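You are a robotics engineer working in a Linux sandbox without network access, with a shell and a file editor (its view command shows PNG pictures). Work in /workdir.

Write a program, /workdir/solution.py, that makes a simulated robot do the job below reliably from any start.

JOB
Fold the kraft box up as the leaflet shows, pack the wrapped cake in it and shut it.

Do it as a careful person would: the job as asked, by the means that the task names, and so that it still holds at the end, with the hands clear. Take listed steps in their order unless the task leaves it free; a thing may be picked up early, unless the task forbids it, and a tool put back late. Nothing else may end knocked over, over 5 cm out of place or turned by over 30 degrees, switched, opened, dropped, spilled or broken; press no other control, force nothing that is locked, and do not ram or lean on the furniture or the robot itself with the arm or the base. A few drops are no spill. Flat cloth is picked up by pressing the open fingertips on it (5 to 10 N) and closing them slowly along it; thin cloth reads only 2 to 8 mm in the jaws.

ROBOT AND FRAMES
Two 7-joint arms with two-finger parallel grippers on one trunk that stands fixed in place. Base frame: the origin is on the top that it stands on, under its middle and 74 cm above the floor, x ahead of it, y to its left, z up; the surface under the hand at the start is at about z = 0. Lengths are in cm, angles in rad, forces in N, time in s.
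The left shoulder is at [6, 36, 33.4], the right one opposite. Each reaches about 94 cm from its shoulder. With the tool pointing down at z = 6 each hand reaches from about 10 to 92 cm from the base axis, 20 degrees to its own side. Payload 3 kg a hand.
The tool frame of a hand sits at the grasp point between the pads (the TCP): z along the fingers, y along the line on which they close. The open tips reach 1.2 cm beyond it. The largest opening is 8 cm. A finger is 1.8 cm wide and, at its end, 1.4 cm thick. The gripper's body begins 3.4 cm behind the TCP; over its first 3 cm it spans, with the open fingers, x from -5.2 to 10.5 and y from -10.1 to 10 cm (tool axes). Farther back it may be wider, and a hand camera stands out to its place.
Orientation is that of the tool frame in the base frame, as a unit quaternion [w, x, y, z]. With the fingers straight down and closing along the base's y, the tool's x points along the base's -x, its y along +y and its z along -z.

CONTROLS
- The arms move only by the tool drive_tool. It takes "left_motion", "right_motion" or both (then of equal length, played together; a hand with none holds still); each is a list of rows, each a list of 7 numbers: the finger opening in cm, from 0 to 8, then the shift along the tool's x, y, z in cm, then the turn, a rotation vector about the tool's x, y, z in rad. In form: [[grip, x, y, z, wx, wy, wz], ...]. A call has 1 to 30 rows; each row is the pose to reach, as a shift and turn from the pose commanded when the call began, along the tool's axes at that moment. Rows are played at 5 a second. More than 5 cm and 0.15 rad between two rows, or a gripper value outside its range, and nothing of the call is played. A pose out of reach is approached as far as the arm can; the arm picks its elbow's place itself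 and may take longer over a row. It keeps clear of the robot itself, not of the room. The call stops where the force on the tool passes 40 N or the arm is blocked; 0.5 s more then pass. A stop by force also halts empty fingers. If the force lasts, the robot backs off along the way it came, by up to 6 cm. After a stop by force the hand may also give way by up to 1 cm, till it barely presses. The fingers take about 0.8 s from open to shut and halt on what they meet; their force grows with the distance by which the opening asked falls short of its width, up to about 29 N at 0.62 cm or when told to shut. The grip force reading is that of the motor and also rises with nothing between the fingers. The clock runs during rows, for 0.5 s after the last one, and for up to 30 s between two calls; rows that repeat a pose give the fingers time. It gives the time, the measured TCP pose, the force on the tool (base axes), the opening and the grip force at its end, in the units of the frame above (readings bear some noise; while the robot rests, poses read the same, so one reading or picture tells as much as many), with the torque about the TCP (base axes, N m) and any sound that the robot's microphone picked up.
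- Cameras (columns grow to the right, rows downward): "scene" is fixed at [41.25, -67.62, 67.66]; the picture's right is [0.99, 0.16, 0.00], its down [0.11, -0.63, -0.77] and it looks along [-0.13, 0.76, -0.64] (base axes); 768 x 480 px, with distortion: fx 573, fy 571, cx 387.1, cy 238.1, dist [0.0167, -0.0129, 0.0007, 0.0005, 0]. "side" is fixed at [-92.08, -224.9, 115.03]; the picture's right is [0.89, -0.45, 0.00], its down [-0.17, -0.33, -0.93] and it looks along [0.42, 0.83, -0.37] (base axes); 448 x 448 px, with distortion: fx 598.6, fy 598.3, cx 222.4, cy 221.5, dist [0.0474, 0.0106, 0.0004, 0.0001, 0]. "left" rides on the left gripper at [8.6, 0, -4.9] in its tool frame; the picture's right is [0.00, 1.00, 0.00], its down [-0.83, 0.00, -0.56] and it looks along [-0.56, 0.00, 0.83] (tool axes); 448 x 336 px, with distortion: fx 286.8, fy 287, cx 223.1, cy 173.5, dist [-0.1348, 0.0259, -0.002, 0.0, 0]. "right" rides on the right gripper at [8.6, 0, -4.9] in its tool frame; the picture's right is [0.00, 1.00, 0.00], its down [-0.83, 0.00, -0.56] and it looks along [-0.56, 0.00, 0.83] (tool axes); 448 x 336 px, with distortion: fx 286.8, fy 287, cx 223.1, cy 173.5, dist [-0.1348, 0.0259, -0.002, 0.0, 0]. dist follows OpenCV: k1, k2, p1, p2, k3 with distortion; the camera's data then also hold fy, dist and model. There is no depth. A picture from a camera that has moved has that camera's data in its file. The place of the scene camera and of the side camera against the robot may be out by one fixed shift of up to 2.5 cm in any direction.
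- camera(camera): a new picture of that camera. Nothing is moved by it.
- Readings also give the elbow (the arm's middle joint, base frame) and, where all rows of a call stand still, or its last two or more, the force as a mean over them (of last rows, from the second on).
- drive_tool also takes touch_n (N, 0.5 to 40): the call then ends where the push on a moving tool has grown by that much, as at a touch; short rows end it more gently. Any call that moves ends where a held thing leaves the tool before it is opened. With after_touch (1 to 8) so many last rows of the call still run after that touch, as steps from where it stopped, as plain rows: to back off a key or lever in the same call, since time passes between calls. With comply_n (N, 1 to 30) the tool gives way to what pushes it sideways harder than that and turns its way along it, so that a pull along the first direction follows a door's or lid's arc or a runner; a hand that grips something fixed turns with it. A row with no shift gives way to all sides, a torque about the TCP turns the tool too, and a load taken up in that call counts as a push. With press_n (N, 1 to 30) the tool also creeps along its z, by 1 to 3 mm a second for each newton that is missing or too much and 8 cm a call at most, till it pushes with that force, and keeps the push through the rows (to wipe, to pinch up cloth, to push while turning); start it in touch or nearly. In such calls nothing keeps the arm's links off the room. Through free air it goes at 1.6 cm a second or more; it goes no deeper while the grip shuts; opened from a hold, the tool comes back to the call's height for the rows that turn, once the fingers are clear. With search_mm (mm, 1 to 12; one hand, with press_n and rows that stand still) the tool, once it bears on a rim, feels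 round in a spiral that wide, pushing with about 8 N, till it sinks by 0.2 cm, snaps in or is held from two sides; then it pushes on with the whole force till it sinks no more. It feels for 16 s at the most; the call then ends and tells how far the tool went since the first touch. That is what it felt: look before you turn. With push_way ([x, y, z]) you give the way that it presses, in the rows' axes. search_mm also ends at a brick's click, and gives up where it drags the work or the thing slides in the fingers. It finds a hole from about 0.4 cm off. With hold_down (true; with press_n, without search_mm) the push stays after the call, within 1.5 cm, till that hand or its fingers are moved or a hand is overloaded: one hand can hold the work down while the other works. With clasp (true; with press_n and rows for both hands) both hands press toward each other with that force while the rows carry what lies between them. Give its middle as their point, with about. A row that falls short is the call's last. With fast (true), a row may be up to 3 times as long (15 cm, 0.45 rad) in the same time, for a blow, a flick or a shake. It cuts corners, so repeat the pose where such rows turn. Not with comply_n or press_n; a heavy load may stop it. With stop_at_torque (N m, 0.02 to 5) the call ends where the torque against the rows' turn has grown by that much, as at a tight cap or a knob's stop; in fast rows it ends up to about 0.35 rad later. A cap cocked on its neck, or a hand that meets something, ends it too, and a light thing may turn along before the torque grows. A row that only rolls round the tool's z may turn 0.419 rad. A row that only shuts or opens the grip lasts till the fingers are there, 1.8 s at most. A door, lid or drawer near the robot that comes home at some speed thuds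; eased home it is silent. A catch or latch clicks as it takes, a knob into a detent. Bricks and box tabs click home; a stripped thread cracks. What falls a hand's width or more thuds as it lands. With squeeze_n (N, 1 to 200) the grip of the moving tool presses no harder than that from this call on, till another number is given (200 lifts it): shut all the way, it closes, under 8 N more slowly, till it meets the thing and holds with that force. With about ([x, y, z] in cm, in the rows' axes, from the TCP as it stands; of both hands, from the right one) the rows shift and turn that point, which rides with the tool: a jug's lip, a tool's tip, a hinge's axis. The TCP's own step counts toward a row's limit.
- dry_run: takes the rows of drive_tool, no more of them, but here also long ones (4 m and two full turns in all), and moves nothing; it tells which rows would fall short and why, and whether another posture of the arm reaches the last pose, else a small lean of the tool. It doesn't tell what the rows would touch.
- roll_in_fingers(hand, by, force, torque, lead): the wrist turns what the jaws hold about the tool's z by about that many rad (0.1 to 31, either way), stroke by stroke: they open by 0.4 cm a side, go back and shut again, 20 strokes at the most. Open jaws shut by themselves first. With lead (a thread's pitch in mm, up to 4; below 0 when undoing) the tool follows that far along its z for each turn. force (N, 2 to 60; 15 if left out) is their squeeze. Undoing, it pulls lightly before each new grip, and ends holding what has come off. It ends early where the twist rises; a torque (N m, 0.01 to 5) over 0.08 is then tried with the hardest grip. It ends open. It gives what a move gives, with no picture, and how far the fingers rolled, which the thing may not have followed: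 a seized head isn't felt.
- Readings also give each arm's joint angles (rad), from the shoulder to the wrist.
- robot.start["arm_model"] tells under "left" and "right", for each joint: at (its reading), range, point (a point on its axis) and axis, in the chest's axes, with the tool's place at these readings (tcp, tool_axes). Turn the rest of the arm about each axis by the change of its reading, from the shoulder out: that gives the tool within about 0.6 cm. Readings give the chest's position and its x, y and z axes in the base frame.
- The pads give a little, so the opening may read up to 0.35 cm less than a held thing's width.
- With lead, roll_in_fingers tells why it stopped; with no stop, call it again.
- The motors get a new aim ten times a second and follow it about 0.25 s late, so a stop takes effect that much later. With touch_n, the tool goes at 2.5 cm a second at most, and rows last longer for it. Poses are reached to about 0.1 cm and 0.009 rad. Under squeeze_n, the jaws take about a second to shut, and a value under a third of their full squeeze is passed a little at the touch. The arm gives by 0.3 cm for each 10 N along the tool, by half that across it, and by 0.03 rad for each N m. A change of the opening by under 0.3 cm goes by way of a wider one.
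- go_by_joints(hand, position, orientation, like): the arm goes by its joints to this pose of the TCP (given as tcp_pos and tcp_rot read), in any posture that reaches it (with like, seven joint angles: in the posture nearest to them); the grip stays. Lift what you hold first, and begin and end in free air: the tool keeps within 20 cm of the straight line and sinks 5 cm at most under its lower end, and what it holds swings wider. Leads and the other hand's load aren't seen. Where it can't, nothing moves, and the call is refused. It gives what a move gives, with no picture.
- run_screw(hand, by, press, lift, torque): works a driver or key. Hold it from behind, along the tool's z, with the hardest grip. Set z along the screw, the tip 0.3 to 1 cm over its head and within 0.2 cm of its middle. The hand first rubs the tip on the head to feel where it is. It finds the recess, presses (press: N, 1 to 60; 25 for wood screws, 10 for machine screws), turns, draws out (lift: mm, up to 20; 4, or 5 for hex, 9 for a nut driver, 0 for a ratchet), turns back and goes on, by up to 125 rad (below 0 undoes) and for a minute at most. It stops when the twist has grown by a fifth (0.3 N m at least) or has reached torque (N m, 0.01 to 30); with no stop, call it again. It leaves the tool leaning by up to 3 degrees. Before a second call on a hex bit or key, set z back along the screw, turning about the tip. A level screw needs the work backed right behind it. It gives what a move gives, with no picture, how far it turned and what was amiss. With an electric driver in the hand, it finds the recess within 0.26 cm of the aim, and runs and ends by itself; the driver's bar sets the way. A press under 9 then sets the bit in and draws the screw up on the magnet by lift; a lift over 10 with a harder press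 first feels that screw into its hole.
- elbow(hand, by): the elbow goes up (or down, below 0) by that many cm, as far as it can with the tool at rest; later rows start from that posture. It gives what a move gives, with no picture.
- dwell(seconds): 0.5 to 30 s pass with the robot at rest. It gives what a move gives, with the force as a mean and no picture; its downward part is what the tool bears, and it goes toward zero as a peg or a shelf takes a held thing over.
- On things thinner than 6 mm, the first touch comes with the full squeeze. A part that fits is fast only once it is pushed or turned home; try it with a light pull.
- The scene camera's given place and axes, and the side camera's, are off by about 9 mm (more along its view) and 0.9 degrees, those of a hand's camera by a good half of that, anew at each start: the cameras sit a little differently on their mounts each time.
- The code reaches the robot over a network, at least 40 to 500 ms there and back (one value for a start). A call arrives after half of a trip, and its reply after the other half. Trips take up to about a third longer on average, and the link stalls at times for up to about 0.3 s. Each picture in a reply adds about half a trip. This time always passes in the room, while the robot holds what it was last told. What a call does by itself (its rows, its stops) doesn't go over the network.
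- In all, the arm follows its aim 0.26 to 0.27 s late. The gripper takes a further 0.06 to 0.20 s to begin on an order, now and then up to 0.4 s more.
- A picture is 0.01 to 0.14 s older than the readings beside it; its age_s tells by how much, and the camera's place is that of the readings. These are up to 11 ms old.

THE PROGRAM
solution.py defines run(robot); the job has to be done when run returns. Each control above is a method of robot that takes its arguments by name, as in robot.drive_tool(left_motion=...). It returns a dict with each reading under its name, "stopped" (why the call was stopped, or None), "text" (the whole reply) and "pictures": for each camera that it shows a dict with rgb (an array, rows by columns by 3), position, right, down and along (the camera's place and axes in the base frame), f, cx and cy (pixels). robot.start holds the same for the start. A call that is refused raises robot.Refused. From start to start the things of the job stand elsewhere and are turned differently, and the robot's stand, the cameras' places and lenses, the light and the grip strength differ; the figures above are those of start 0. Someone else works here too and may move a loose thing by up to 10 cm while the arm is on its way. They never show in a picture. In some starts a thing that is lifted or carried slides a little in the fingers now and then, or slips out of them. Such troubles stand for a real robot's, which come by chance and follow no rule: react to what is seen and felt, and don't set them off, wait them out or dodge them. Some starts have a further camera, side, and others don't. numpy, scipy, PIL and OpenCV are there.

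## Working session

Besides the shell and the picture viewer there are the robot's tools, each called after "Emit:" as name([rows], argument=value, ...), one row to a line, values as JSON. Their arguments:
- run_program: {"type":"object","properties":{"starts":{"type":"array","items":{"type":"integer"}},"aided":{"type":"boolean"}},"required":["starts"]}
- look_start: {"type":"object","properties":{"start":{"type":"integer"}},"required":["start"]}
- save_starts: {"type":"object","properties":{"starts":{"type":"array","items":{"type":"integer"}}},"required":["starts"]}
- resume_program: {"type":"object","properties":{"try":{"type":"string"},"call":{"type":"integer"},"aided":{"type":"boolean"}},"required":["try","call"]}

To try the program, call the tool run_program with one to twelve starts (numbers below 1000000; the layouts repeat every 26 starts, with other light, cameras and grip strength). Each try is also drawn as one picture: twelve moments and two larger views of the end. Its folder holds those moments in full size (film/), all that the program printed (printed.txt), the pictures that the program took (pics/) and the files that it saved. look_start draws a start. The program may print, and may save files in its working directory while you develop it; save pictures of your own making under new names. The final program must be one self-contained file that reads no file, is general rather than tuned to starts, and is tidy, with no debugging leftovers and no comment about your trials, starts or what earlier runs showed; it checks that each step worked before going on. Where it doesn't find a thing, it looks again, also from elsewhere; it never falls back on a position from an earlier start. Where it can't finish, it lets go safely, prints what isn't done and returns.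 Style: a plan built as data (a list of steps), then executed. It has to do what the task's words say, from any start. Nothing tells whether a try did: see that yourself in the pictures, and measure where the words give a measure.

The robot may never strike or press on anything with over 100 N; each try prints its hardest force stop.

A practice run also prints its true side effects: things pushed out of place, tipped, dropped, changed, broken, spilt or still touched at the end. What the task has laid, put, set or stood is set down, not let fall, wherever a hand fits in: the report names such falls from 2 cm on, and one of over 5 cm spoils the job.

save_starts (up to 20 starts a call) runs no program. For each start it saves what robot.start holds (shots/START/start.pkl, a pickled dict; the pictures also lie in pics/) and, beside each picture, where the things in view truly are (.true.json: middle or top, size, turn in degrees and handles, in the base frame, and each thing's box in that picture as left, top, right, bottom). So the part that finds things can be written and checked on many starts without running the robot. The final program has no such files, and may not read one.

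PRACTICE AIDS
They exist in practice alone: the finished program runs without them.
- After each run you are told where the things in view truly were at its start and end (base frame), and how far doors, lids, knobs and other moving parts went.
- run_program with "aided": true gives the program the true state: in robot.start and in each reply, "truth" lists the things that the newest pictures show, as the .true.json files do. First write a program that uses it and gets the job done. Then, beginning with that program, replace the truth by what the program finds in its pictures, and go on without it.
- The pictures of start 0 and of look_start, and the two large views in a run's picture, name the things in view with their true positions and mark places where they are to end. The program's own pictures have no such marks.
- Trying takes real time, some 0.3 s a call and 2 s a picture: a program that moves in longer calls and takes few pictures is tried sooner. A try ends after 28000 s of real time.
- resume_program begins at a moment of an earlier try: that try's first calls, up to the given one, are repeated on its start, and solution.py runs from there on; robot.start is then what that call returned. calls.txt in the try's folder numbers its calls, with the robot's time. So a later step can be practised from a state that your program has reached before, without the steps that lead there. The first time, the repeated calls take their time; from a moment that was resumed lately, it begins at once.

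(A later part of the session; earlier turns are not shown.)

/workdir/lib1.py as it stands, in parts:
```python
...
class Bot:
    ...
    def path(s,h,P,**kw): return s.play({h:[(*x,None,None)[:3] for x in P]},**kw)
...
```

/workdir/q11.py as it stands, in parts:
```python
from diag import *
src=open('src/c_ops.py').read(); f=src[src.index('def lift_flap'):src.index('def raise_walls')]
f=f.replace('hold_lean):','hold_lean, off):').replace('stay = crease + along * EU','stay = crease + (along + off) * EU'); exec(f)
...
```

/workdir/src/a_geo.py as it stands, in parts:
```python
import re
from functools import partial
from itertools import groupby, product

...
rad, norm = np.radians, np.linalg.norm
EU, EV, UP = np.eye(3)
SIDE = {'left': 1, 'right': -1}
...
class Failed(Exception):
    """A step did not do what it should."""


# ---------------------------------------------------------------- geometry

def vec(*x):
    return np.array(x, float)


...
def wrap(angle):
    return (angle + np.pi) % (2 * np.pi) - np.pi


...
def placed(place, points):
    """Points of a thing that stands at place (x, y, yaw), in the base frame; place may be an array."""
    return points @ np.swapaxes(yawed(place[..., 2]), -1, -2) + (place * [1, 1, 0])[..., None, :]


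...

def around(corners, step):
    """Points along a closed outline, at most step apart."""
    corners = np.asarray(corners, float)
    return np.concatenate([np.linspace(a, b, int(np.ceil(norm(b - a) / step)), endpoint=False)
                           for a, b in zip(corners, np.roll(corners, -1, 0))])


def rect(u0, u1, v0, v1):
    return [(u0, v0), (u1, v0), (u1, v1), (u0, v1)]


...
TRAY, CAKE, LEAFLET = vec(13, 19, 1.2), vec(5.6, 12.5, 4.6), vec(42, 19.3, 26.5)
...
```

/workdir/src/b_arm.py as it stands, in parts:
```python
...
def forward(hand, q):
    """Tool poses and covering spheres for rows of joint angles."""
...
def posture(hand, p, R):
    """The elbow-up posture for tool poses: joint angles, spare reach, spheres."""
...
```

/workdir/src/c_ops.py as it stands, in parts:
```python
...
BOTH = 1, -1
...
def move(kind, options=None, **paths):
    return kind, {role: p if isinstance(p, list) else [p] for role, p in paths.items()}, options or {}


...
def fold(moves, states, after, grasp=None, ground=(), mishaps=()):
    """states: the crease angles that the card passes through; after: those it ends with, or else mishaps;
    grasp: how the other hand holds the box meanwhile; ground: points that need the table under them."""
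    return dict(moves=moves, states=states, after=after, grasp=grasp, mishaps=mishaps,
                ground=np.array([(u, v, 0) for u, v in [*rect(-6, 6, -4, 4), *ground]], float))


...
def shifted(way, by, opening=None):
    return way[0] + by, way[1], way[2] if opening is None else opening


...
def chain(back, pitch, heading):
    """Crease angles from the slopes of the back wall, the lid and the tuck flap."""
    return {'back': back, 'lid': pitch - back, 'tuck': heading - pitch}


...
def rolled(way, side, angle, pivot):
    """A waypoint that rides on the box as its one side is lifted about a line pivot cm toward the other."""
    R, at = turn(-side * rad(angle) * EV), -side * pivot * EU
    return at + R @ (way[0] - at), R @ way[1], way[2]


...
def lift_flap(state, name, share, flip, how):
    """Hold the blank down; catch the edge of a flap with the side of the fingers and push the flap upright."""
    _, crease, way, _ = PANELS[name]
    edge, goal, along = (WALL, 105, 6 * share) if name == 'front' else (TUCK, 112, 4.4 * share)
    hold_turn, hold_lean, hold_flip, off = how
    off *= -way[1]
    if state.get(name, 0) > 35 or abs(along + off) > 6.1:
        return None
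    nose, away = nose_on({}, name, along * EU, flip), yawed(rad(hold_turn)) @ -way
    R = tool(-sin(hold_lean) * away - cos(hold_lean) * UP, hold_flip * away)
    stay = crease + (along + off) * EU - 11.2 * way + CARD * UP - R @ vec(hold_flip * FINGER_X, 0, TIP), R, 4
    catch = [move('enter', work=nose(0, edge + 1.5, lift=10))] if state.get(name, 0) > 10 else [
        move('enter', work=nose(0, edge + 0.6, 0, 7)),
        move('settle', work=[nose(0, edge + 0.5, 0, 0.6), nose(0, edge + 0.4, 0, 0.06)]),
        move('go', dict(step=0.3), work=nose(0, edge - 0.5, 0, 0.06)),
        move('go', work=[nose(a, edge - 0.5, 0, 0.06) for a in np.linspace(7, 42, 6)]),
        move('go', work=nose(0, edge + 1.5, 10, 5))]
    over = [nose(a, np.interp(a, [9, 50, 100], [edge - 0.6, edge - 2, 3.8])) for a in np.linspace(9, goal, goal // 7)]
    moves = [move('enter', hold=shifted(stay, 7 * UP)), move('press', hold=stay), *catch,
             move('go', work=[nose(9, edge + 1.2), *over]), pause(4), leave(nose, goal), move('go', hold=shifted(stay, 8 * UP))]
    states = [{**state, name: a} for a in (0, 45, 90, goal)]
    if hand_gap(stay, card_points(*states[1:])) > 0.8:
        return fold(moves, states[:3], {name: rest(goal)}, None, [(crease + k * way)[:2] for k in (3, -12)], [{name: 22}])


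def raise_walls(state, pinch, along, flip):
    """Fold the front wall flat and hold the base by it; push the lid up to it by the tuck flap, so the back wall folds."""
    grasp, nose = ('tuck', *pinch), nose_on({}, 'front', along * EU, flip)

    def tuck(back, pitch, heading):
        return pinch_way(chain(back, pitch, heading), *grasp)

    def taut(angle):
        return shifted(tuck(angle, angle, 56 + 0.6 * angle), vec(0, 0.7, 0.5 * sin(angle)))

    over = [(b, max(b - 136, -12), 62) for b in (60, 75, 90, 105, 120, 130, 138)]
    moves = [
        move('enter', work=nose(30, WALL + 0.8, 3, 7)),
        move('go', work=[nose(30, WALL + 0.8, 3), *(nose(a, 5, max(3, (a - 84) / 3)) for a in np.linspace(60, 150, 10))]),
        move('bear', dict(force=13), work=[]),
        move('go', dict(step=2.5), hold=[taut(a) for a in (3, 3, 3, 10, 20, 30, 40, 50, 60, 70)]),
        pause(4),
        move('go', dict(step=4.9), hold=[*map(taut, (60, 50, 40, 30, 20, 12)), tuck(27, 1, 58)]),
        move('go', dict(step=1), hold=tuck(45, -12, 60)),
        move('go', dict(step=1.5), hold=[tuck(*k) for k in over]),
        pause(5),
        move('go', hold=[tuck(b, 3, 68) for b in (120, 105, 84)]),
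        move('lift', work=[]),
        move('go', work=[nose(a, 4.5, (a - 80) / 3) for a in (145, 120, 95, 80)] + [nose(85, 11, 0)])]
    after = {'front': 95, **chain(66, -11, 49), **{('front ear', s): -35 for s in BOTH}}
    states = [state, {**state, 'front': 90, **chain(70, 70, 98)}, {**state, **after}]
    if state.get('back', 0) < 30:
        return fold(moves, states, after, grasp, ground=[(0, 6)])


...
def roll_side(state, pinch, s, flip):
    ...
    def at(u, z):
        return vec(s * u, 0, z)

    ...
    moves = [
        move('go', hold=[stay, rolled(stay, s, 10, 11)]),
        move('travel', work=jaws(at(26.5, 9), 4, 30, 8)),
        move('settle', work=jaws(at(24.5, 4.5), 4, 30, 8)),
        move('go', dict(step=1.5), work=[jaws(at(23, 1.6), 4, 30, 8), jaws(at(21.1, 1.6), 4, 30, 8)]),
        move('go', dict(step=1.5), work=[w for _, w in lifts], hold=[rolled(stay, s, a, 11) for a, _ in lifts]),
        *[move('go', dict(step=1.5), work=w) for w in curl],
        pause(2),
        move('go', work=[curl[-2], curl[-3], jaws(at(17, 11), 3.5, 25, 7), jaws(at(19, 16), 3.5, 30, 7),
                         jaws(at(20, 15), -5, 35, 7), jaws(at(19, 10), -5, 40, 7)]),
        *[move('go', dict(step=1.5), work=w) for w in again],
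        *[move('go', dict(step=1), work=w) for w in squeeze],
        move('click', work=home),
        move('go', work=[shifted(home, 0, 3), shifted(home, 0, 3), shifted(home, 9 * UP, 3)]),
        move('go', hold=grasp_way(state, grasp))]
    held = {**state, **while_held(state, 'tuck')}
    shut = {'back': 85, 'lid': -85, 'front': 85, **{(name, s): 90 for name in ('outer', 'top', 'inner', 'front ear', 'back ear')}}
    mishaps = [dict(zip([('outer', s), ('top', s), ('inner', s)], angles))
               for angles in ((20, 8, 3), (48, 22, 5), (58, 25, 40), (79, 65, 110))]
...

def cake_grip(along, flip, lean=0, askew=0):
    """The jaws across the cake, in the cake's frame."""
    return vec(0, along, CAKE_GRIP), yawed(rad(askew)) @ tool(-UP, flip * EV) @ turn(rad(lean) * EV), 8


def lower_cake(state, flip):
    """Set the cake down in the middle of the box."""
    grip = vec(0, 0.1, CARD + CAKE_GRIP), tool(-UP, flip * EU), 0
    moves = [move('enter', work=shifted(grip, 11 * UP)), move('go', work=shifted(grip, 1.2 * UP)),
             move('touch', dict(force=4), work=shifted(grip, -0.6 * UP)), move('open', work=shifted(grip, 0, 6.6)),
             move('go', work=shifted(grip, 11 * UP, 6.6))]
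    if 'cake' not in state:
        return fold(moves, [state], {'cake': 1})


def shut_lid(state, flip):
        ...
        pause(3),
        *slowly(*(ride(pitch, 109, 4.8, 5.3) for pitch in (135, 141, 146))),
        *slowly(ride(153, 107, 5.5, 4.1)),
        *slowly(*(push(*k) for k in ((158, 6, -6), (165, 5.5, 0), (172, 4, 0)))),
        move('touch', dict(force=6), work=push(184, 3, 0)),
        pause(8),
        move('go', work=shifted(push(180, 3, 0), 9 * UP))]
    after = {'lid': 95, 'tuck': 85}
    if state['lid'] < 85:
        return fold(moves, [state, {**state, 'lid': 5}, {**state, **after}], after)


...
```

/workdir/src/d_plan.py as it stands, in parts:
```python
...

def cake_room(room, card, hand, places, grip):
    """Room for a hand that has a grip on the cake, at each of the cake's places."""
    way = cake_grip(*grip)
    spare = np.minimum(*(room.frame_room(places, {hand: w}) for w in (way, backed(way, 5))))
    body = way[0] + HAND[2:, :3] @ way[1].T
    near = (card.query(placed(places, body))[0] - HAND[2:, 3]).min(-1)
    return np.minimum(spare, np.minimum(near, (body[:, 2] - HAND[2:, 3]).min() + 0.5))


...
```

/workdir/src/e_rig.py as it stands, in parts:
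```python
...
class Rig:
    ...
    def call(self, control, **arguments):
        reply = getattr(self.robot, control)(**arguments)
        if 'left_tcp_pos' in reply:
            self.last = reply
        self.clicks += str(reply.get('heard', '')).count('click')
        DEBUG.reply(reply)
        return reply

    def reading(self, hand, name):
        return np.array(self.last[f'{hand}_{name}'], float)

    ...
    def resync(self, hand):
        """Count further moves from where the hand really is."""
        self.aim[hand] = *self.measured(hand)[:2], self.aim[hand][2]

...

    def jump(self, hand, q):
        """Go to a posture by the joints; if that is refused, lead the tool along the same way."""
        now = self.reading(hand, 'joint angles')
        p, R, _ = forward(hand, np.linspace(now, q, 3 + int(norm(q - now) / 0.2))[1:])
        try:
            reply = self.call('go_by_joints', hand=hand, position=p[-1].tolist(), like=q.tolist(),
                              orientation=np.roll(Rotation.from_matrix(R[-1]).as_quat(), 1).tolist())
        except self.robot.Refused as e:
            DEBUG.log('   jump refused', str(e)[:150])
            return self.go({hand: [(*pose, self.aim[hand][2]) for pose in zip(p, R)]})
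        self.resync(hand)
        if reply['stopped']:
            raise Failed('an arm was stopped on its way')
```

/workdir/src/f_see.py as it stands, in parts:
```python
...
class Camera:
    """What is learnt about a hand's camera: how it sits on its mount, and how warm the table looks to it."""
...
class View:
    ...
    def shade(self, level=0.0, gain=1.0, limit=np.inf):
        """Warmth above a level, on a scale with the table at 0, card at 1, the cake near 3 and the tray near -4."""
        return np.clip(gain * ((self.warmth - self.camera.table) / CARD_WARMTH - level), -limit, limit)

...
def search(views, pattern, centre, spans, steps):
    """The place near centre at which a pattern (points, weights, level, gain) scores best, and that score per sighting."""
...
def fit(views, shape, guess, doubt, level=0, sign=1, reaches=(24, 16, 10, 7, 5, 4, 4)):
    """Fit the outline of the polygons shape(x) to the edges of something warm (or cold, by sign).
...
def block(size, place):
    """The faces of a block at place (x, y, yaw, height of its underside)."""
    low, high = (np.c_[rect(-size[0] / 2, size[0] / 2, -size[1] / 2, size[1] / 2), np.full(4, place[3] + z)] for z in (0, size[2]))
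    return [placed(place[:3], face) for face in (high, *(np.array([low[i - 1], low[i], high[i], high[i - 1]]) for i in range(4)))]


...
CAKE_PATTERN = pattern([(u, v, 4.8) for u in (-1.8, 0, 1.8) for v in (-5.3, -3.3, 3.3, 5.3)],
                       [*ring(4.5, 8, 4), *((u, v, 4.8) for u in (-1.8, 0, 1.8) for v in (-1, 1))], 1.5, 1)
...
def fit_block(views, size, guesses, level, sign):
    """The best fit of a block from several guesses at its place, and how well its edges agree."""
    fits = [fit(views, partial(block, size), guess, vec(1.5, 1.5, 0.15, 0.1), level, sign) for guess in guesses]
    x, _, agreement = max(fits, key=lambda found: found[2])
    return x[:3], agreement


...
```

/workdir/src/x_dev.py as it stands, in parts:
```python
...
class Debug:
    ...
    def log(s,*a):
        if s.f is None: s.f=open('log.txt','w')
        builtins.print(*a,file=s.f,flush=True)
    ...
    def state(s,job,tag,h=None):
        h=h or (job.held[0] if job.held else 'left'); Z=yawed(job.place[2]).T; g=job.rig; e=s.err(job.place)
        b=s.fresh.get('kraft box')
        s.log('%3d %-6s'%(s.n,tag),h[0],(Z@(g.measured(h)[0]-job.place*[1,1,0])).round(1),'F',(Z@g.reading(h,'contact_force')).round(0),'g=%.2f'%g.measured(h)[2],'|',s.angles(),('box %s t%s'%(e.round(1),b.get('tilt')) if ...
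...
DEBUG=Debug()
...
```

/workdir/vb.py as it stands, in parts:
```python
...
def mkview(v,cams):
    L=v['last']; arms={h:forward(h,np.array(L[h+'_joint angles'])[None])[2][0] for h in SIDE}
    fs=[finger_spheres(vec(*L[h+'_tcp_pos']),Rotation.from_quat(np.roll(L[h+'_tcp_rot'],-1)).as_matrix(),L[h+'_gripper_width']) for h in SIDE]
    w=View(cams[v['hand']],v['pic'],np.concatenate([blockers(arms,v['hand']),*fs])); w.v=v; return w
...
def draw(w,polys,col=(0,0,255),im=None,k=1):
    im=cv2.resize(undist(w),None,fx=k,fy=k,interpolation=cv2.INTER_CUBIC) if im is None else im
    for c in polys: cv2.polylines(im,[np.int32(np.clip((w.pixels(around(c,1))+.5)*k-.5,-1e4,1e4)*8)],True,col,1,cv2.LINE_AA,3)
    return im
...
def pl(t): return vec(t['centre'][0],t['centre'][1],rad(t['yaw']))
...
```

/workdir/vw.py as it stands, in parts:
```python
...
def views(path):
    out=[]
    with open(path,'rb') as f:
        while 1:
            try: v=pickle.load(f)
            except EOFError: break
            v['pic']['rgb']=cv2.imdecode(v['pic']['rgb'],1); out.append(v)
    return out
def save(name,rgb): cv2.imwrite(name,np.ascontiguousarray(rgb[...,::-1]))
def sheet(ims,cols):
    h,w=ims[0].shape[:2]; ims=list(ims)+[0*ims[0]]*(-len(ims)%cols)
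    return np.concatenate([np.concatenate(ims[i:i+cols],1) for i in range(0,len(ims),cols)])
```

```bash
cd /workdir && cat ed.py && rm -rf src_old12 && cp -r src src_old12 && cat > /tmp/e1.py <<'EOF'
import sys; sys.path.insert(0,'/workdir')
def sub(f,a,b):
    s=open(f).read(); assert s.count(a)==1,(f,a,s.count(a)); open(f,'w').write(s.replace(a,b))
f='src/a_geo.py'
sub(f,'''    """A step did not do what it should."""
''','''    """A step did not do what it should."""


class Refused(Failed):
    """The robot did not take a call."""
''')
sub(f,'''def around(corners''','''def apart(a, b):
    """How far two places of the box are from each other, at about its walls."""
    return norm([*(a - b)[:2], 12 * wrap(a[2] - b[2])])


def around(corners''')
f='src/c_ops.py'
sub(f,'''    after = {'front': 95, **chain(66, -11, 49), **{('front ear', s): -35 for s in BOTH}}
    states = [state, {**state, 'front': 90, **chain(70, 70, 98)}, {**state, **after}]
    if state.get('back', 0) < 30:
        return fold(moves, states, after, grasp, ground=[(0, 6)])
''','''    front = {'front': 95, **{('front ear', s): -35 for s in BOTH}}
    after = {**front, **chain(66, -11, 49)}
    states = [state, {**state, 'front': 90, **chain(70, 70, 98)}, {**state, **after}]
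    if state.get('back', 0) < 50:
        return fold(moves, states, after, grasp, [(0, 6)], [front, {**front, **chain(25, -15, 48)}, after])
''')
sub(f,'''    moves = [
        move('go', hold=[stay, rolled(stay, s, 10, 11)]),
''','''    behind = [jaws(at(20, 15), -5, 35, 7), jaws(at(19, 10), -5, 40, 7)]
    scoop = [
        move('go', hold=[stay, rolled(stay, s, 10, 11)]),
''')
sub(f,'''jaws(at(19, 16), 3.5, 30, 7),
                         jaws(at(20, 15), -5, 35, 7), jaws(at(19, 10), -5, 40, 7)]),
''','''jaws(at(19, 16), 3.5, 30, 7), *behind])]
    moves = [
        *(scoop if state.get(('outer', s), 0) < 35 else [move('go', hold=stay), move('travel', work=behind[1])]),
''')
sub(f,'''def cake_grip(along, flip, lean=0, askew=0):''','''def cake_grip(along, flip, lean=0, askew=0):''')
sub(f,'''    moves = [move('enter', work=shifted(grip, 11 * UP)), move('go', work=shifted(grip, 1.2 * UP)),
             move('touch', dict(force=4), work=shifted(grip, -0.6 * UP)), move('open', work=shifted(grip, 0, 6.6)),
             move('go', work=shifted(grip, 11 * UP, 6.6))]
''','''    moves = [move('travel', work=shifted(grip, 9.5 * UP)), move('set down', work=shifted(grip, 0, 6.6)),
             move('go', work=shifted(grip, 11 * UP, 6.6))]
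''')
sub(f,'''    if state['lid'] < 85:
        return fold(moves, [state, {**state, 'lid': 5}, {**state, **after}], after)
''','''    if state['back'] + state['lid'] < 170:
        states = [state, {**state, 'lid': 5}, {**state, **after}]
        return fold(moves, states, after, mishaps=[{'lid': angle} for angle in (-40, 0, 35, 65)])
''')
f='src/d_plan.py'
sub(f,'''def cake_room(room''','''def hops(hand, a, b):
    """Postures that cut a run in joint space into hops that take the tool little off the straight line."""
    p = forward(hand, np.linspace(a, b, 9))[0]
    if norm(p - np.linspace(p[0], p[-1], 9), axis=1).max() < 12 and p[:, 2].min() > p[[0, -1], 2].min() - 3.5:
        return [b]
    return hops(hand, a, (a + b) / 2) + hops(hand, (a + b) / 2, b)


def cake_room(room''')
f='src/e_rig.py'
sub(f,'''        reply = getattr(self.robot, control)(**arguments)
''','''        try:
            reply = getattr(self.robot, control)(**arguments)
        except self.robot.Refused as refusal:
            DEBUG.log('   refused', control, str(refusal)[:200])
            raise Refused(str(refusal)) from None
''')
s=open(f).read(); i=s.index('    def jump(')
open(f,'w').write(s[:i]+'''    def jump(self, hand, q):
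        """Go to a posture by the joints."""
        p, R, _ = forward(hand, q[None])
        reply = self.call('go_by_joints', hand=hand, position=p[0].tolist(), like=q.tolist(),
                          orientation=np.roll(Rotation.from_matrix(R[0]).as_quat(), 1).tolist())
        self.resync(hand)
        if reply['stopped']:
            raise Failed('an arm was stopped on its way')

    def mend_posture(self, hand):
        """Bring the elbow back to where the plans take it to be; the tool stays in its place."""
        aim = self.aim[hand]
        q, spare, spheres = posture(hand, *aim[:2])
        if spare > 0 and norm(spheres - self.spheres(hand), axis=1).max() > 2:
            DEBUG.log('   mend %.1f' % norm(spheres - self.spheres(hand), axis=1).max(), (q - self.reading(hand, 'joint angles')).round(2))
            now = self.reading(hand, 'joint angles')
            if norm(forward(hand, ((now + q) / 2)[None])[0] - aim[0]) < 0.5:
                with suppress(Refused):
                    self.jump(hand, q)
''')
sub('src/a_geo.py','from functools import partial\n','from contextlib import suppress\nfrom functools import partial\n')
EOF
python3 /tmp/e1.py; cat f1.txt f2.txt | grep -E '^==|NONE|spare (-|0\.[0-4])|takes|^  ' | cut -c1-150 | paste -sd' ' | sed 's/== /\n== /g; s/  */ /g'; cat vb.py vw.py
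```

```text
def sub(f,a,b):
    s=open(f).read(); assert s.count(a)==1,(f,a,s.count(a)); open(f,'w').write(s.replace(a,b))
def between(f,a,b,new):
    s=open(f).read(); i=s.index(a); j=s.index(b,i+1) if b else len(s); open(f,'w').write(s[:i]+new+s[j:])

== 2 [ 11.3 -17.8] 115.0 lift_flap right [ 21. -12. 115.] spare 0.4 ('front', -1, 1, (-30, 40, -1, 3.5)) [('l0', 9)] {'hold swing': 0.4, 'arms': 0.5, 'card/things': 0.9, 'hol lift_flap right [ 23. -12. -165.] spare 0.4 ('tuck', -1, 1, (0, 25, 1, 0)) [('rf', 16)] {'table': 0.4, 'work q4': 0.7} takes 11 cpu 44 
== 7 [ 10.7 -17.4] 100.0 lift_flap right [ 21. -15. 100.] spare -0.2 ('front', -0.5, 1, (-55, 25, 1, 3.5)) [('l0', 8)] {'arms': -0.2, 'hold body22': 0.3, 'card/things': 0.6} takes 10 cpu 40 
== 11 [ 8.7 -18.4] 98.0 takes 12 cpu 43 
== 17 [ 7.9 -18.2] 51.0 takes 13 cpu 45 
== 23 [ 12.8 -19. ] 109.0 lift_flap left [ 19. -15. 109.] spare -0.3 ('front', 0, 1, (-30, 40, -1, 3.5)) [('l0', 6)] {'hold q4': -0.3, 'hold body19': -0.2, 'arms': -0.1, 'hol 
== 0 [13.4 13. ] -93.0 takes 10 cpu 62 
== 1 [ 18.3 -20.4] -99.0 takes 10 cpu 71 
== 3 [13.9 5.8] -97.0 takes 10 cpu 58 
== 4 [ 13.6 -17.1] 62.0 takes 11 cpu 46 
== 6 [ 9.5 19.4] 60.0
import sys,time,glob,warnings
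from vw import *
warnings.simplefilter('ignore')
exec(''.join(open(f).read() for f in sorted(glob.glob('src/[a-x]_*.py'))).replace('def run(robot)','def _run(robot)'))
np.set_printoptions(suppress=True,precision=2,linewidth=170)
def mkview(v,cams):
    L=v['last']; arms={h:forward(h,np.array(L[h+'_joint angles'])[None])[2][0] for h in SIDE}
    fs=[finger_spheres(vec(*L[h+'_tcp_pos']),Rotation.from_quat(np.roll(L[h+'_tcp_rot'],-1)).as_matrix(),L[h+'_gripper_width']) for h in SIDE]
    w=View(cams[v['hand']],v['pic'],np.concatenate([blockers(arms,v['hand']),*fs])); w.v=v; return w
def undist(w):
    p=w.v['pic']; lens=np.array([[w.f,0,p['cx']],[0,p['fy'],p['cy']],[0,0,1]]); ideal=np.array([[w.f,0,MIDDLE[0]],[0,w.f,MIDDLE[1]],[0,0,1]])
    im=cv2.remap(p['rgb'],*cv2.initUndistortRectifyMap(lens,vec(*p['dist']),None,ideal,CANVAS,cv2.CV_32FC1),cv2.INTER_LINEAR)
    m=np.isnan(w.warmth); im[m]=im[m]*[.6,.6,1]; return im
def draw(w,polys,col=(0,0,255),im=None,k=1):
    im=cv2.resize(undist(w),None,fx=k,fy=k,interpolation=cv2.INTER_CUBIC) if im is None else im
    for c in polys: cv2.polylines(im,[np.int32(np.clip((w.pixels(around(c,1))+.5)*k-.5,-1e4,1e4)*8)],True,col,1,cv2.LINE_AA,3)
    return im
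def tplace(v):
    DEBUG.fresh=v['fresh']; return true_place(v['T'])
def pl(t): return vec(t['centre'][0],t['centre'][1],rad(t['yaw']))
D=vec(1,1,180/np.pi)
import pickle,glob,numpy as np,cv2
from vis import project
def views(path):
    out=[]
    with open(path,'rb') as f:
        while 1:
            try: v=pickle.load(f)
            except EOFError: break
            v['pic']['rgb']=cv2.imdecode(v['pic']['rgb'],1); out.append(v)
    return out
def save(name,rgb): cv2.imwrite(name,np.ascontiguousarray(rgb[...,::-1]))
def sheet(ims,cols):
    h,w=ims[0].shape[:2]; ims=list(ims)+[0*ims[0]]*(-len(ims)%cols)
    return np.concatenate([np.concatenate(ims[i:i+cols],1) for i in range(0,len(ims),cols)])
```

```bash
cd /workdir && ls runs | tail -22 && cat > v8.py <<'EOF'
from vb import *
V=views(glob.glob('runs/062_start27*/views.pkl')[0])
ims=[]
for i,v in enumerate(V):
    if v['step']>=4:
        cams={h:Camera() for h in SIDE}
        for h in SIDE: cams[h].__dict__.update(v['cams'][h])
        w=mkview(v,cams); t=v['fresh'].get('wrapped cake')
        if not t: print(i,v['tag'],'no cake'); continue
        p=pl(t); z=t['centre'][2]-4.6 if t['centre'][2]>4 else t['centre'][2]-2.3
        out=[]
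        for level in (0,1.2,1.6,2):
            q,a=fit_block([w],CAKE,[np.r_[p+[.7,-.7,.05],z]],level,1); out.append('%s %.2f'%(((q-p)*D).round(1),a))
        print(i,v['step'],v['tag'],t['centre'],*out)
        s=np.nan_to_num(w.shade(),nan=0)
        im=draw(w,block(CAKE,np.r_[p,z])); g=np.uint8(np.clip((s+1)*55,0,255))
        if len(ims)<12: ims+=[im,cv2.applyColorMap(g,cv2.COLORMAP_TURBO)[...,::-1]]
save('/tmp/a.png',sheet(ims,4))
EOF
OMP_NUM_THREADS=1 python3 v8.py
```

```text
061_start27
061_start28
061_start30
061_start31
061_start32
061_start36
061_start40
061_start42
061_start45
061_start47
061_start50
062_start26
062_start27
062_start28
062_start31
062_start36
062_start40
062_start45
062_start50
063_start27
064_start27
065_start27
55 4 find [15.3, -58.3, 2.7] [ 0.7 -0.7  2.9] 0.00 [ 0.7 -0.7  2.9] 0.00 [ 0.7 -0.7  2.9] 0.00 [ 0.7 -0.7  2.9] 0.00
56 4 cake [15.3, -58.3, 2.7] [ 0.1 -0.   0.1] 0.88 [ 0.2 -0.   0.3] 0.69 [ 0.2 -0.1 -0.1] 0.56 [ 0.3 -0.   1.1] 0.50
57 4 cake glance [15.3, -58.3, 2.7] [ 0.1 -0.   0.5] 0.65 [ 0.2 -0.2 -0.2] 0.35 [ 0.2 -0.2 -0.2] 0.35 [ 0.2 -0.2 -0.2] 0.34
58 4 cake [39.2, -34.4, 2.3] [ 0.  -0.  -0.2] 0.77 [ 0.1 -0.1  0.1] 0.77 [ 0.1 -0.1  0.1] 0.75 [ 0.1 -0.1  0.3] 0.61
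59 4 cake glance [39.2, -34.4, 2.3] [ 0.2 -0.1 -1.3] 0.40 [ 0.8 -0.2 -0.2] 0.26 [ 0.9 -0.2 -0.2] 0.25 [ 0.9 -0.2 -0.4] 0.26
60 4 glance [40.1, 26.4, 13.6] [ 0.7 -0.7 -0.4] 0.17 [ 0.6 -0.7  0. ] 0.22 [ 0.6 -0.7  0. ] 0.22 [ 0.5 -0.7 -0.7] 0.18
61 4 find [40.0, 26.4, 2.5] [-0.3 -1.7  1.3] 0.06 [-1.  -1.2 -0.4] 0.40 [-1.  -1.2 -0.5] 0.40 [-1.  -1.2 -0.4] 0.37
62 5 glance [40.0, 26.4, 2.5] [ 0.5 -0.5  3.6] 0.03 [ 0.2 -0.3 -0.5] 0.35 [ 0.2 -0.3 -0.4] 0.35 [ 0.2 -0.3 -0.4] 0.35
63 5 find [22.1, 12.3, 2.5] [1.9 0.6 0.7] 0.06 [-0.  -0.1  0. ] 0.54 [-0.  -0.1  0.1] 0.53 [-0.  -0.1  0.1] 0.53
64 5 glance [22.1, 12.3, 2.5] [ 0.8 -0.7  2.9] 0.02 [-0.2 -0.3  2.1] 0.42 [-0.2 -0.3  2. ] 0.42 [-0.2 -0.3  2.1] 0.42
65 5 find [21.9, 12.3, 2.5] [ 0.1 -1.1  0.9] 0.07 [-0.  -0.2  2.1] 0.52 [-0.  -0.2  2.1] 0.53 [-0.  -0.2  2.1] 0.52
66 5 glance [21.9, 12.3, 2.5] [ 0.7 -0.7  2.9] 0.00 [-0.1 -1.   0.4] 0.22 [-0.1 -1.   0.4] 0.22 [-0.1 -1.   0.4] 0.22
67 5 find [21.8, 12.3, 2.5] [-0.7 -3.1 -0.6] 0.14 [-0.1  0.  -0.4] 0.55 [-0.1  0.  -0.2] 0.54 [-0.1  0.  -0.2] 0.54
68 5 glance [21.7, 12.4, 2.5] [ 0.3 -1.1  0.8] 0.07 [ 0.7 -1.2 -0.6] 0.21 [ 0.7 -1.2 -0.5] 0.23 [ 0.7 -1.2 -0.5] 0.23
69 5 find [27.9, 12.5, 2.5] [ 1.7 -2.2  8.9] 0.12 [-0.1 -0.3 -1.4] 0.44 [-0.1 -0.3 -1.5] 0.44 [-0.1 -0.3 -1.4] 0.45
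70 5 glance [27.9, 12.5, 2.5] [ 0.6 -0.5  2.8] 0.02 [-0.1 -0.1  0.6] 0.45 [-0.1 -0.1  0.3] 0.42 [-0.1 -0.1  0.4] 0.42
71 5 find [27.8, 12.7, 2.5] [ 0.5 -0.4  2.7] 0.01 [ 0.  -0.1  0.4] 0.49 [-0.1 -0.2  0.6] 0.49 [-0.1 -0.2  0.6] 0.49
72 5 glance [27.8, 12.7, 2.5] [ 0.9 -0.9  3.2] 0.03 [0.6 0.1 1.6] 0.19 [1.  0.3 0.9] 0.22 [1.  0.3 0.9] 0.22
73 5 find [27.8, 12.7, 2.5] [ 0.5 -0.4  2.7] 0.02 [-0.1 -0.   2. ] 0.42 [-0.1 -0.   2.1] 0.42 [-0.   0.1  3.2] 0.44
74 6 glance [27.7, 12.7, 2.5] [ 0.7 -0.7  2.9] 0.00 [-0.4 -0.3  0.1] 0.30 [-0.4 -0.3  0.1] 0.30 [-0.4 -0.3  0.1] 0.30
75 6 find [27.9, 8.6, 2.5] [ 1.  -1.9  6.2] 0.05 [-0.3 -0.2 -2.8] 0.38 [-0.3 -0.2 -2.9] 0.38 [-0.3 -0.2 -2.9] 0.38
76 6 glance [27.9, 8.6, 2.5] [ 0.7 -0.7  2.8] 0.02 [-0.   0.2  0.3] 0.46 [-0.   0.2  0.3] 0.46 [-0.   0.2  0.3] 0.46
77 6 find [26.9, 10.3, 2.5] [ 0.7 -0.7  2.9] 0.00 [ 0.2 -0.3  1.4] 0.01 [ 0.1 -0.1  0.9] 0.04 [ 0.3 -0.5  1.8] 0.02
```

View /tmp/a.png

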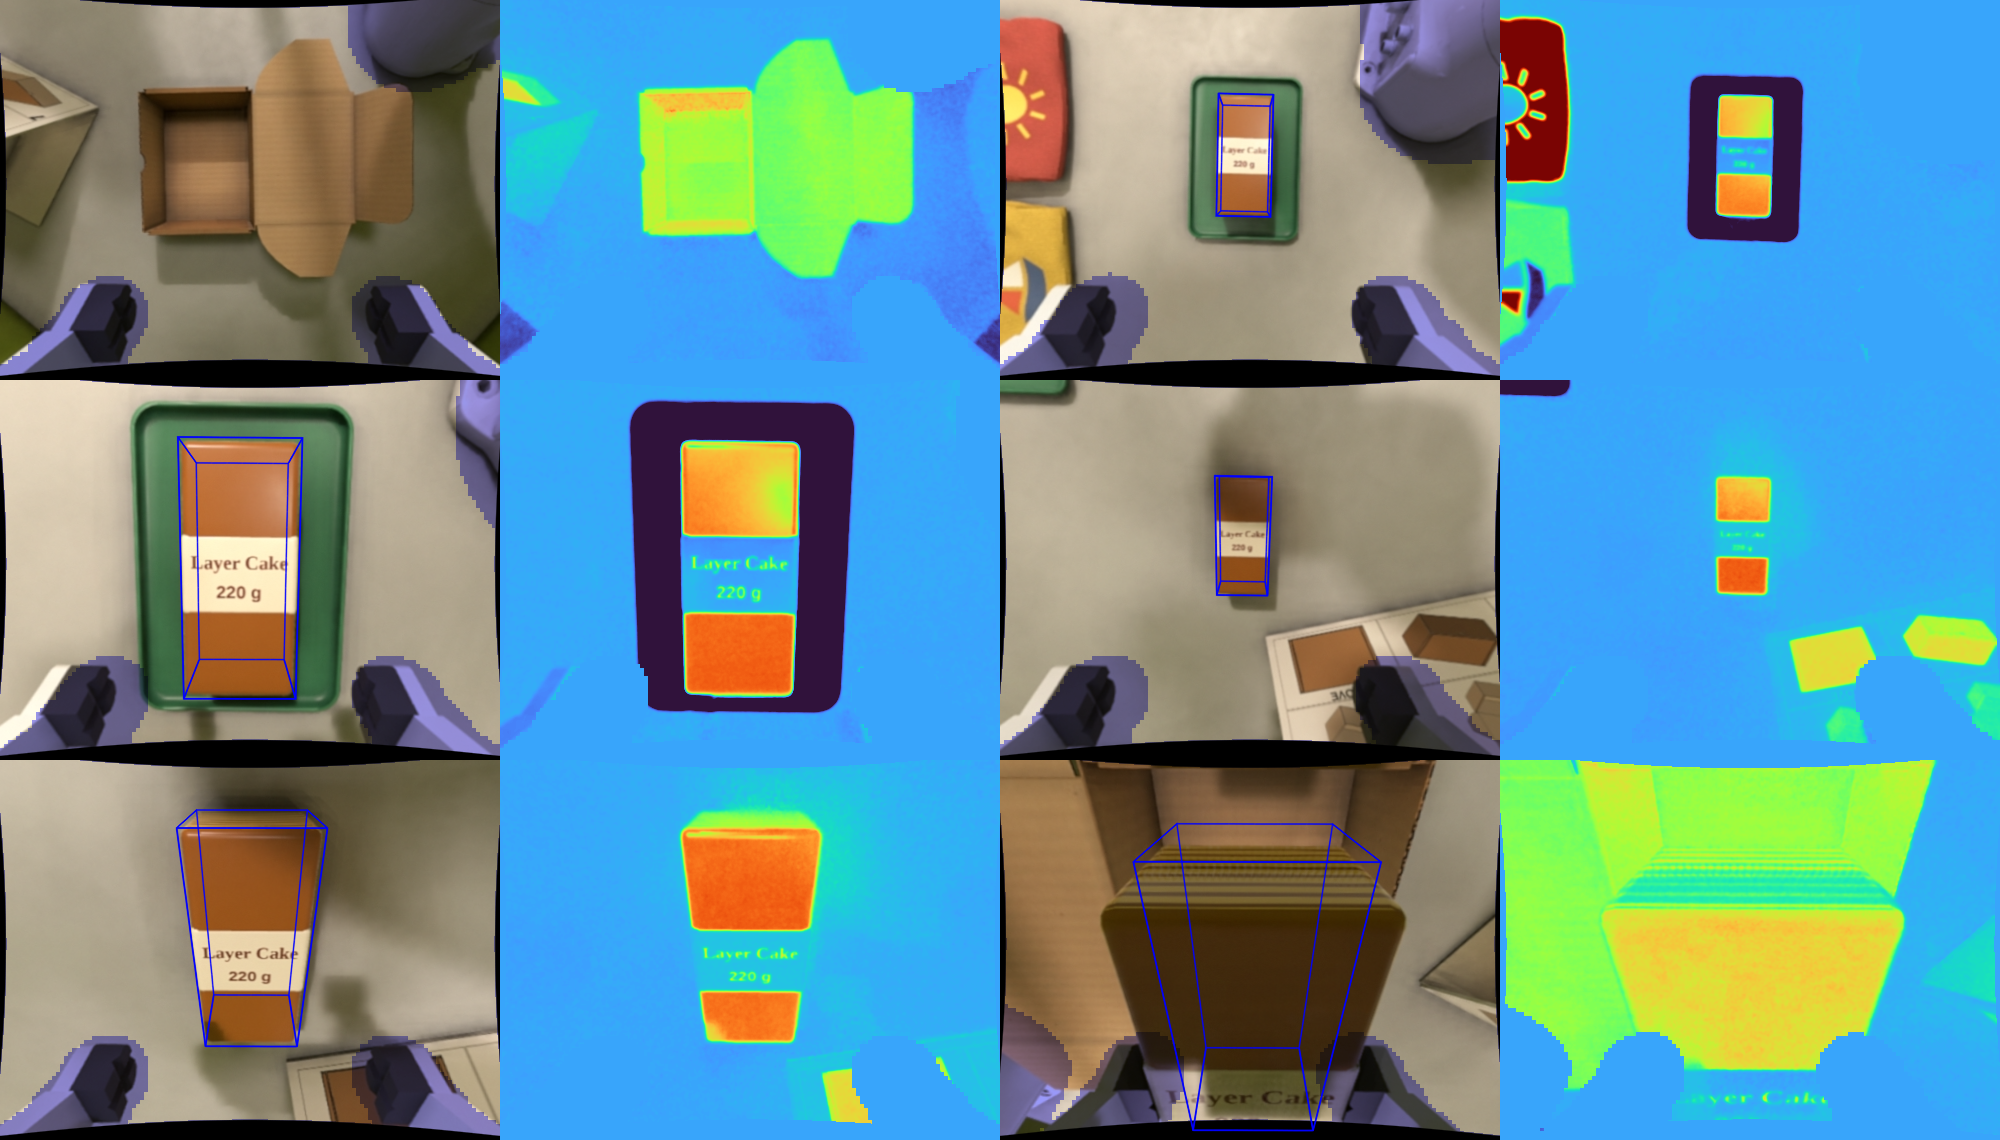

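```bash
cd /workdir && cat > v8.py <<'EOF'
from vb import *
V=views(glob.glob('runs/062_start27*/views.pkl')[0])
ims=[]
def patches(x): return [placed(x[:3],np.c_[rect(-2.72,2.72,s*2.15,s*6.15),np.full(4,x[3]+4.55)]) for s in BOTH]
for i,v in enumerate(V):
    if v['step']>=4:
        cams={h:Camera() for h in SIDE}
        for h in SIDE: cams[h].__dict__.update(v['cams'][h])
        w=mkview(v,cams); t=v['fresh'].get('wrapped cake')
        if not t: print(i,v['tag'],'no cake'); continue
        p=pl(t); z=t['centre'][2]-2.3
        out=[]
        for level in (1.2,1.6,2):
            q,sd,a=fit([w],patches,np.r_[p+[.7,-.7,.05],z],vec(1.5,1.5,.15,.1),level,1); out.append('%s %.2f'%(((q[:3]-p)*D).round(1),a))
        s,sure=search([w],CAKE_PATTERN,p+[3,3,0],(24,24,np.pi/2),(1.5,1.5,rad(15)))
        print(i,v['step'],v['tag'],*out,'| search',((s-p)*D).round(1),'%.2f'%sure)
        s=np.nan_to_num(w.shade(),nan=0)
        im=draw(w,patches(q)); g=np.uint8(np.clip((s+1)*55,0,255))
        if i in (57,59,61,63,67,73): ims+=[im,cv2.applyColorMap(g,cv2.COLORMAP_TURBO)[...,::-1]]
save('/tmp/a.png',sheet(ims,4))
EOF
OMP_NUM_THREADS=1 python3 v8.py
```

```text
55 4 find [ 0.7 -0.7  2.9] 0.00 [ 0.7 -0.7  2.9] 0.00 [ 0.7 -0.7  2.9] 0.00 | search [ -22.4  -22.4 -104.1] 0.00
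56 4 cake [ 0.1 -0.   0. ] 0.74 [ 0.1 -0.   0. ] 0.72 [ 0.2 -0.  -0. ] 0.74 | search [ 0.2 -0.7  0.9] 0.71
57 4 cake glance [ 0. -0. -0.] 0.57 [ 0.1 -0.1 -0.2] 0.56 [ 0.1 -0.1 -0.2] 0.39 | search [-0.1  0.8  0. ] 0.78
58 4 cake [-0.  -0.  -0.1] 0.82 [-0.  -0.  -0.1] 0.80 [-0.  -0.   0.2] 0.84 | search [0.4 0.1 3.7] 0.77
59 4 cake glance [-0.1 -0.1 -0.2] 0.73 [-0.1 -0.1 -0.2] 0.58 [-0.1 -0.1 -0.3] 0.48 | search [-0.1  0.4  0.9] 0.83
60 4 glance [ 0.7 -0.7  2.3] 0.19 [ 0.7 -0.7  2.3] 0.19 [ 0.7 -0.7 -0. ] 0.18 | search [  7.2  -8.7 -70.3] 0.41
61 4 find [0.1 0.  1.2] 0.60 [0.1 0.  1.3] 0.62 [0.1 0.  1.4] 0.64 | search [ 0.8  0.1 -1.9] 0.36
62 5 glance [ 0.1 -0.2 -0.2] 0.61 [ 0.1 -0.2 -0.2] 0.60 [ 0.1 -0.2 -0.2] 0.60 | search [-0.1 -0.4 -0.9] 0.58
63 5 find [-0.1 -0.2  0. ] 0.92 [-0.1 -0.2  0.1] 0.92 [-0.1 -0.2  0.2] 0.92 | search [ 0.5 -0.5 -1.9] 0.55
64 5 glance [-0.4 -0.1  1.7] 0.89 [-0.4 -0.1  1.6] 0.89 [-0.4 -0.   1. ] 0.90 | search [ 0.  -0.1 -0.9] 0.63
65 5 find [-0.   0.2  1.6] 0.64 [-0.   0.2  1.6] 0.65 [-0.   0.1  1.7] 0.73 | search [ 0.8  0.6 -0.9] 0.40
66 5 glance [0.1 0.1 0.4] 0.59 [0.1 0.1 0.4] 0.59 [0.1 0.1 0.4] 0.59 | search [ 2.8  1.9 -9.4] 0.41
67 5 find [-0.1 -0.2 -0.6] 0.63 [-0.1 -0.2 -0.5] 0.63 [-0.1 -0.2 -0.6] 0.63 | search [0.  0.5 6.6] 0.55
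68 5 glance [-0.1 -0.1  0.5] 0.53 [ 0.3 -0.2 -0.8] 0.47 [ 0.3 -0.2 -0.8] 0.47 | search [-0.4 -0.4  1.9] 0.58
69 5 find [ 0.1 -0.2  1.1] 0.80 [ 0.1 -0.2  1.1] 0.81 [ 0.1 -0.2  1. ] 0.81 | search [0.4 0.5 1.9] 0.53
70 5 glance [-0.2  0.1  1. ] 0.77 [-0.2  0.   0.9] 0.80 [-0.2  0.   0.9] 0.80 | search [-0.1  0.1  0. ] 0.57
71 5 find [0.2 0.  0.2] 0.88 [0.2 0.  0.1] 0.88 [0.1 0.  0.1] 0.88 | search [ 0.2 -0.1  5.6] 0.54
72 5 glance [-0.1 -0.3  0.7] 0.62 [-0.1 -0.3  0.7] 0.62 [-0.1 -0.3  0.7] 0.62 | search [ -7.6  -3.  -26.2] 0.56
73 5 find [ 0.1 -0.1  0.3] 0.87 [ 0.1 -0.1  0.2] 0.87 [ 0.1 -0.1  0.2] 0.87 | search [ 0.3 -0.1 -4.7] 0.55
74 6 glance [-0.2 -0.   0.5] 0.56 [-0.2 -0.   0.5] 0.55 [-0.2  0.   0.4] 0.49 | search [-1.9  2.   1.9] 0.30
75 6 find [-0.   0.1 -3.2] 0.83 [-0.1  0.1 -3.2] 0.83 [-0.1  0.1 -3. ] 0.83 | search [0.  0.2 0.9] 0.52
76 6 glance [-0.   0.5  1.6] 0.53 [-0.   0.5  1.6] 0.54 [-0.1  0.4  1.6] 0.58 | search [ 22.7 -10.4 -91.9] 0.33
77 6 find [ 0.7 -0.7  2.9] 0.00 [ 0.7 -0.7  2.9] 0.00 [ 0.7 -0.7  2.9] 0.00 | search [ 27.   -8.2 -43.1] 0.32
```

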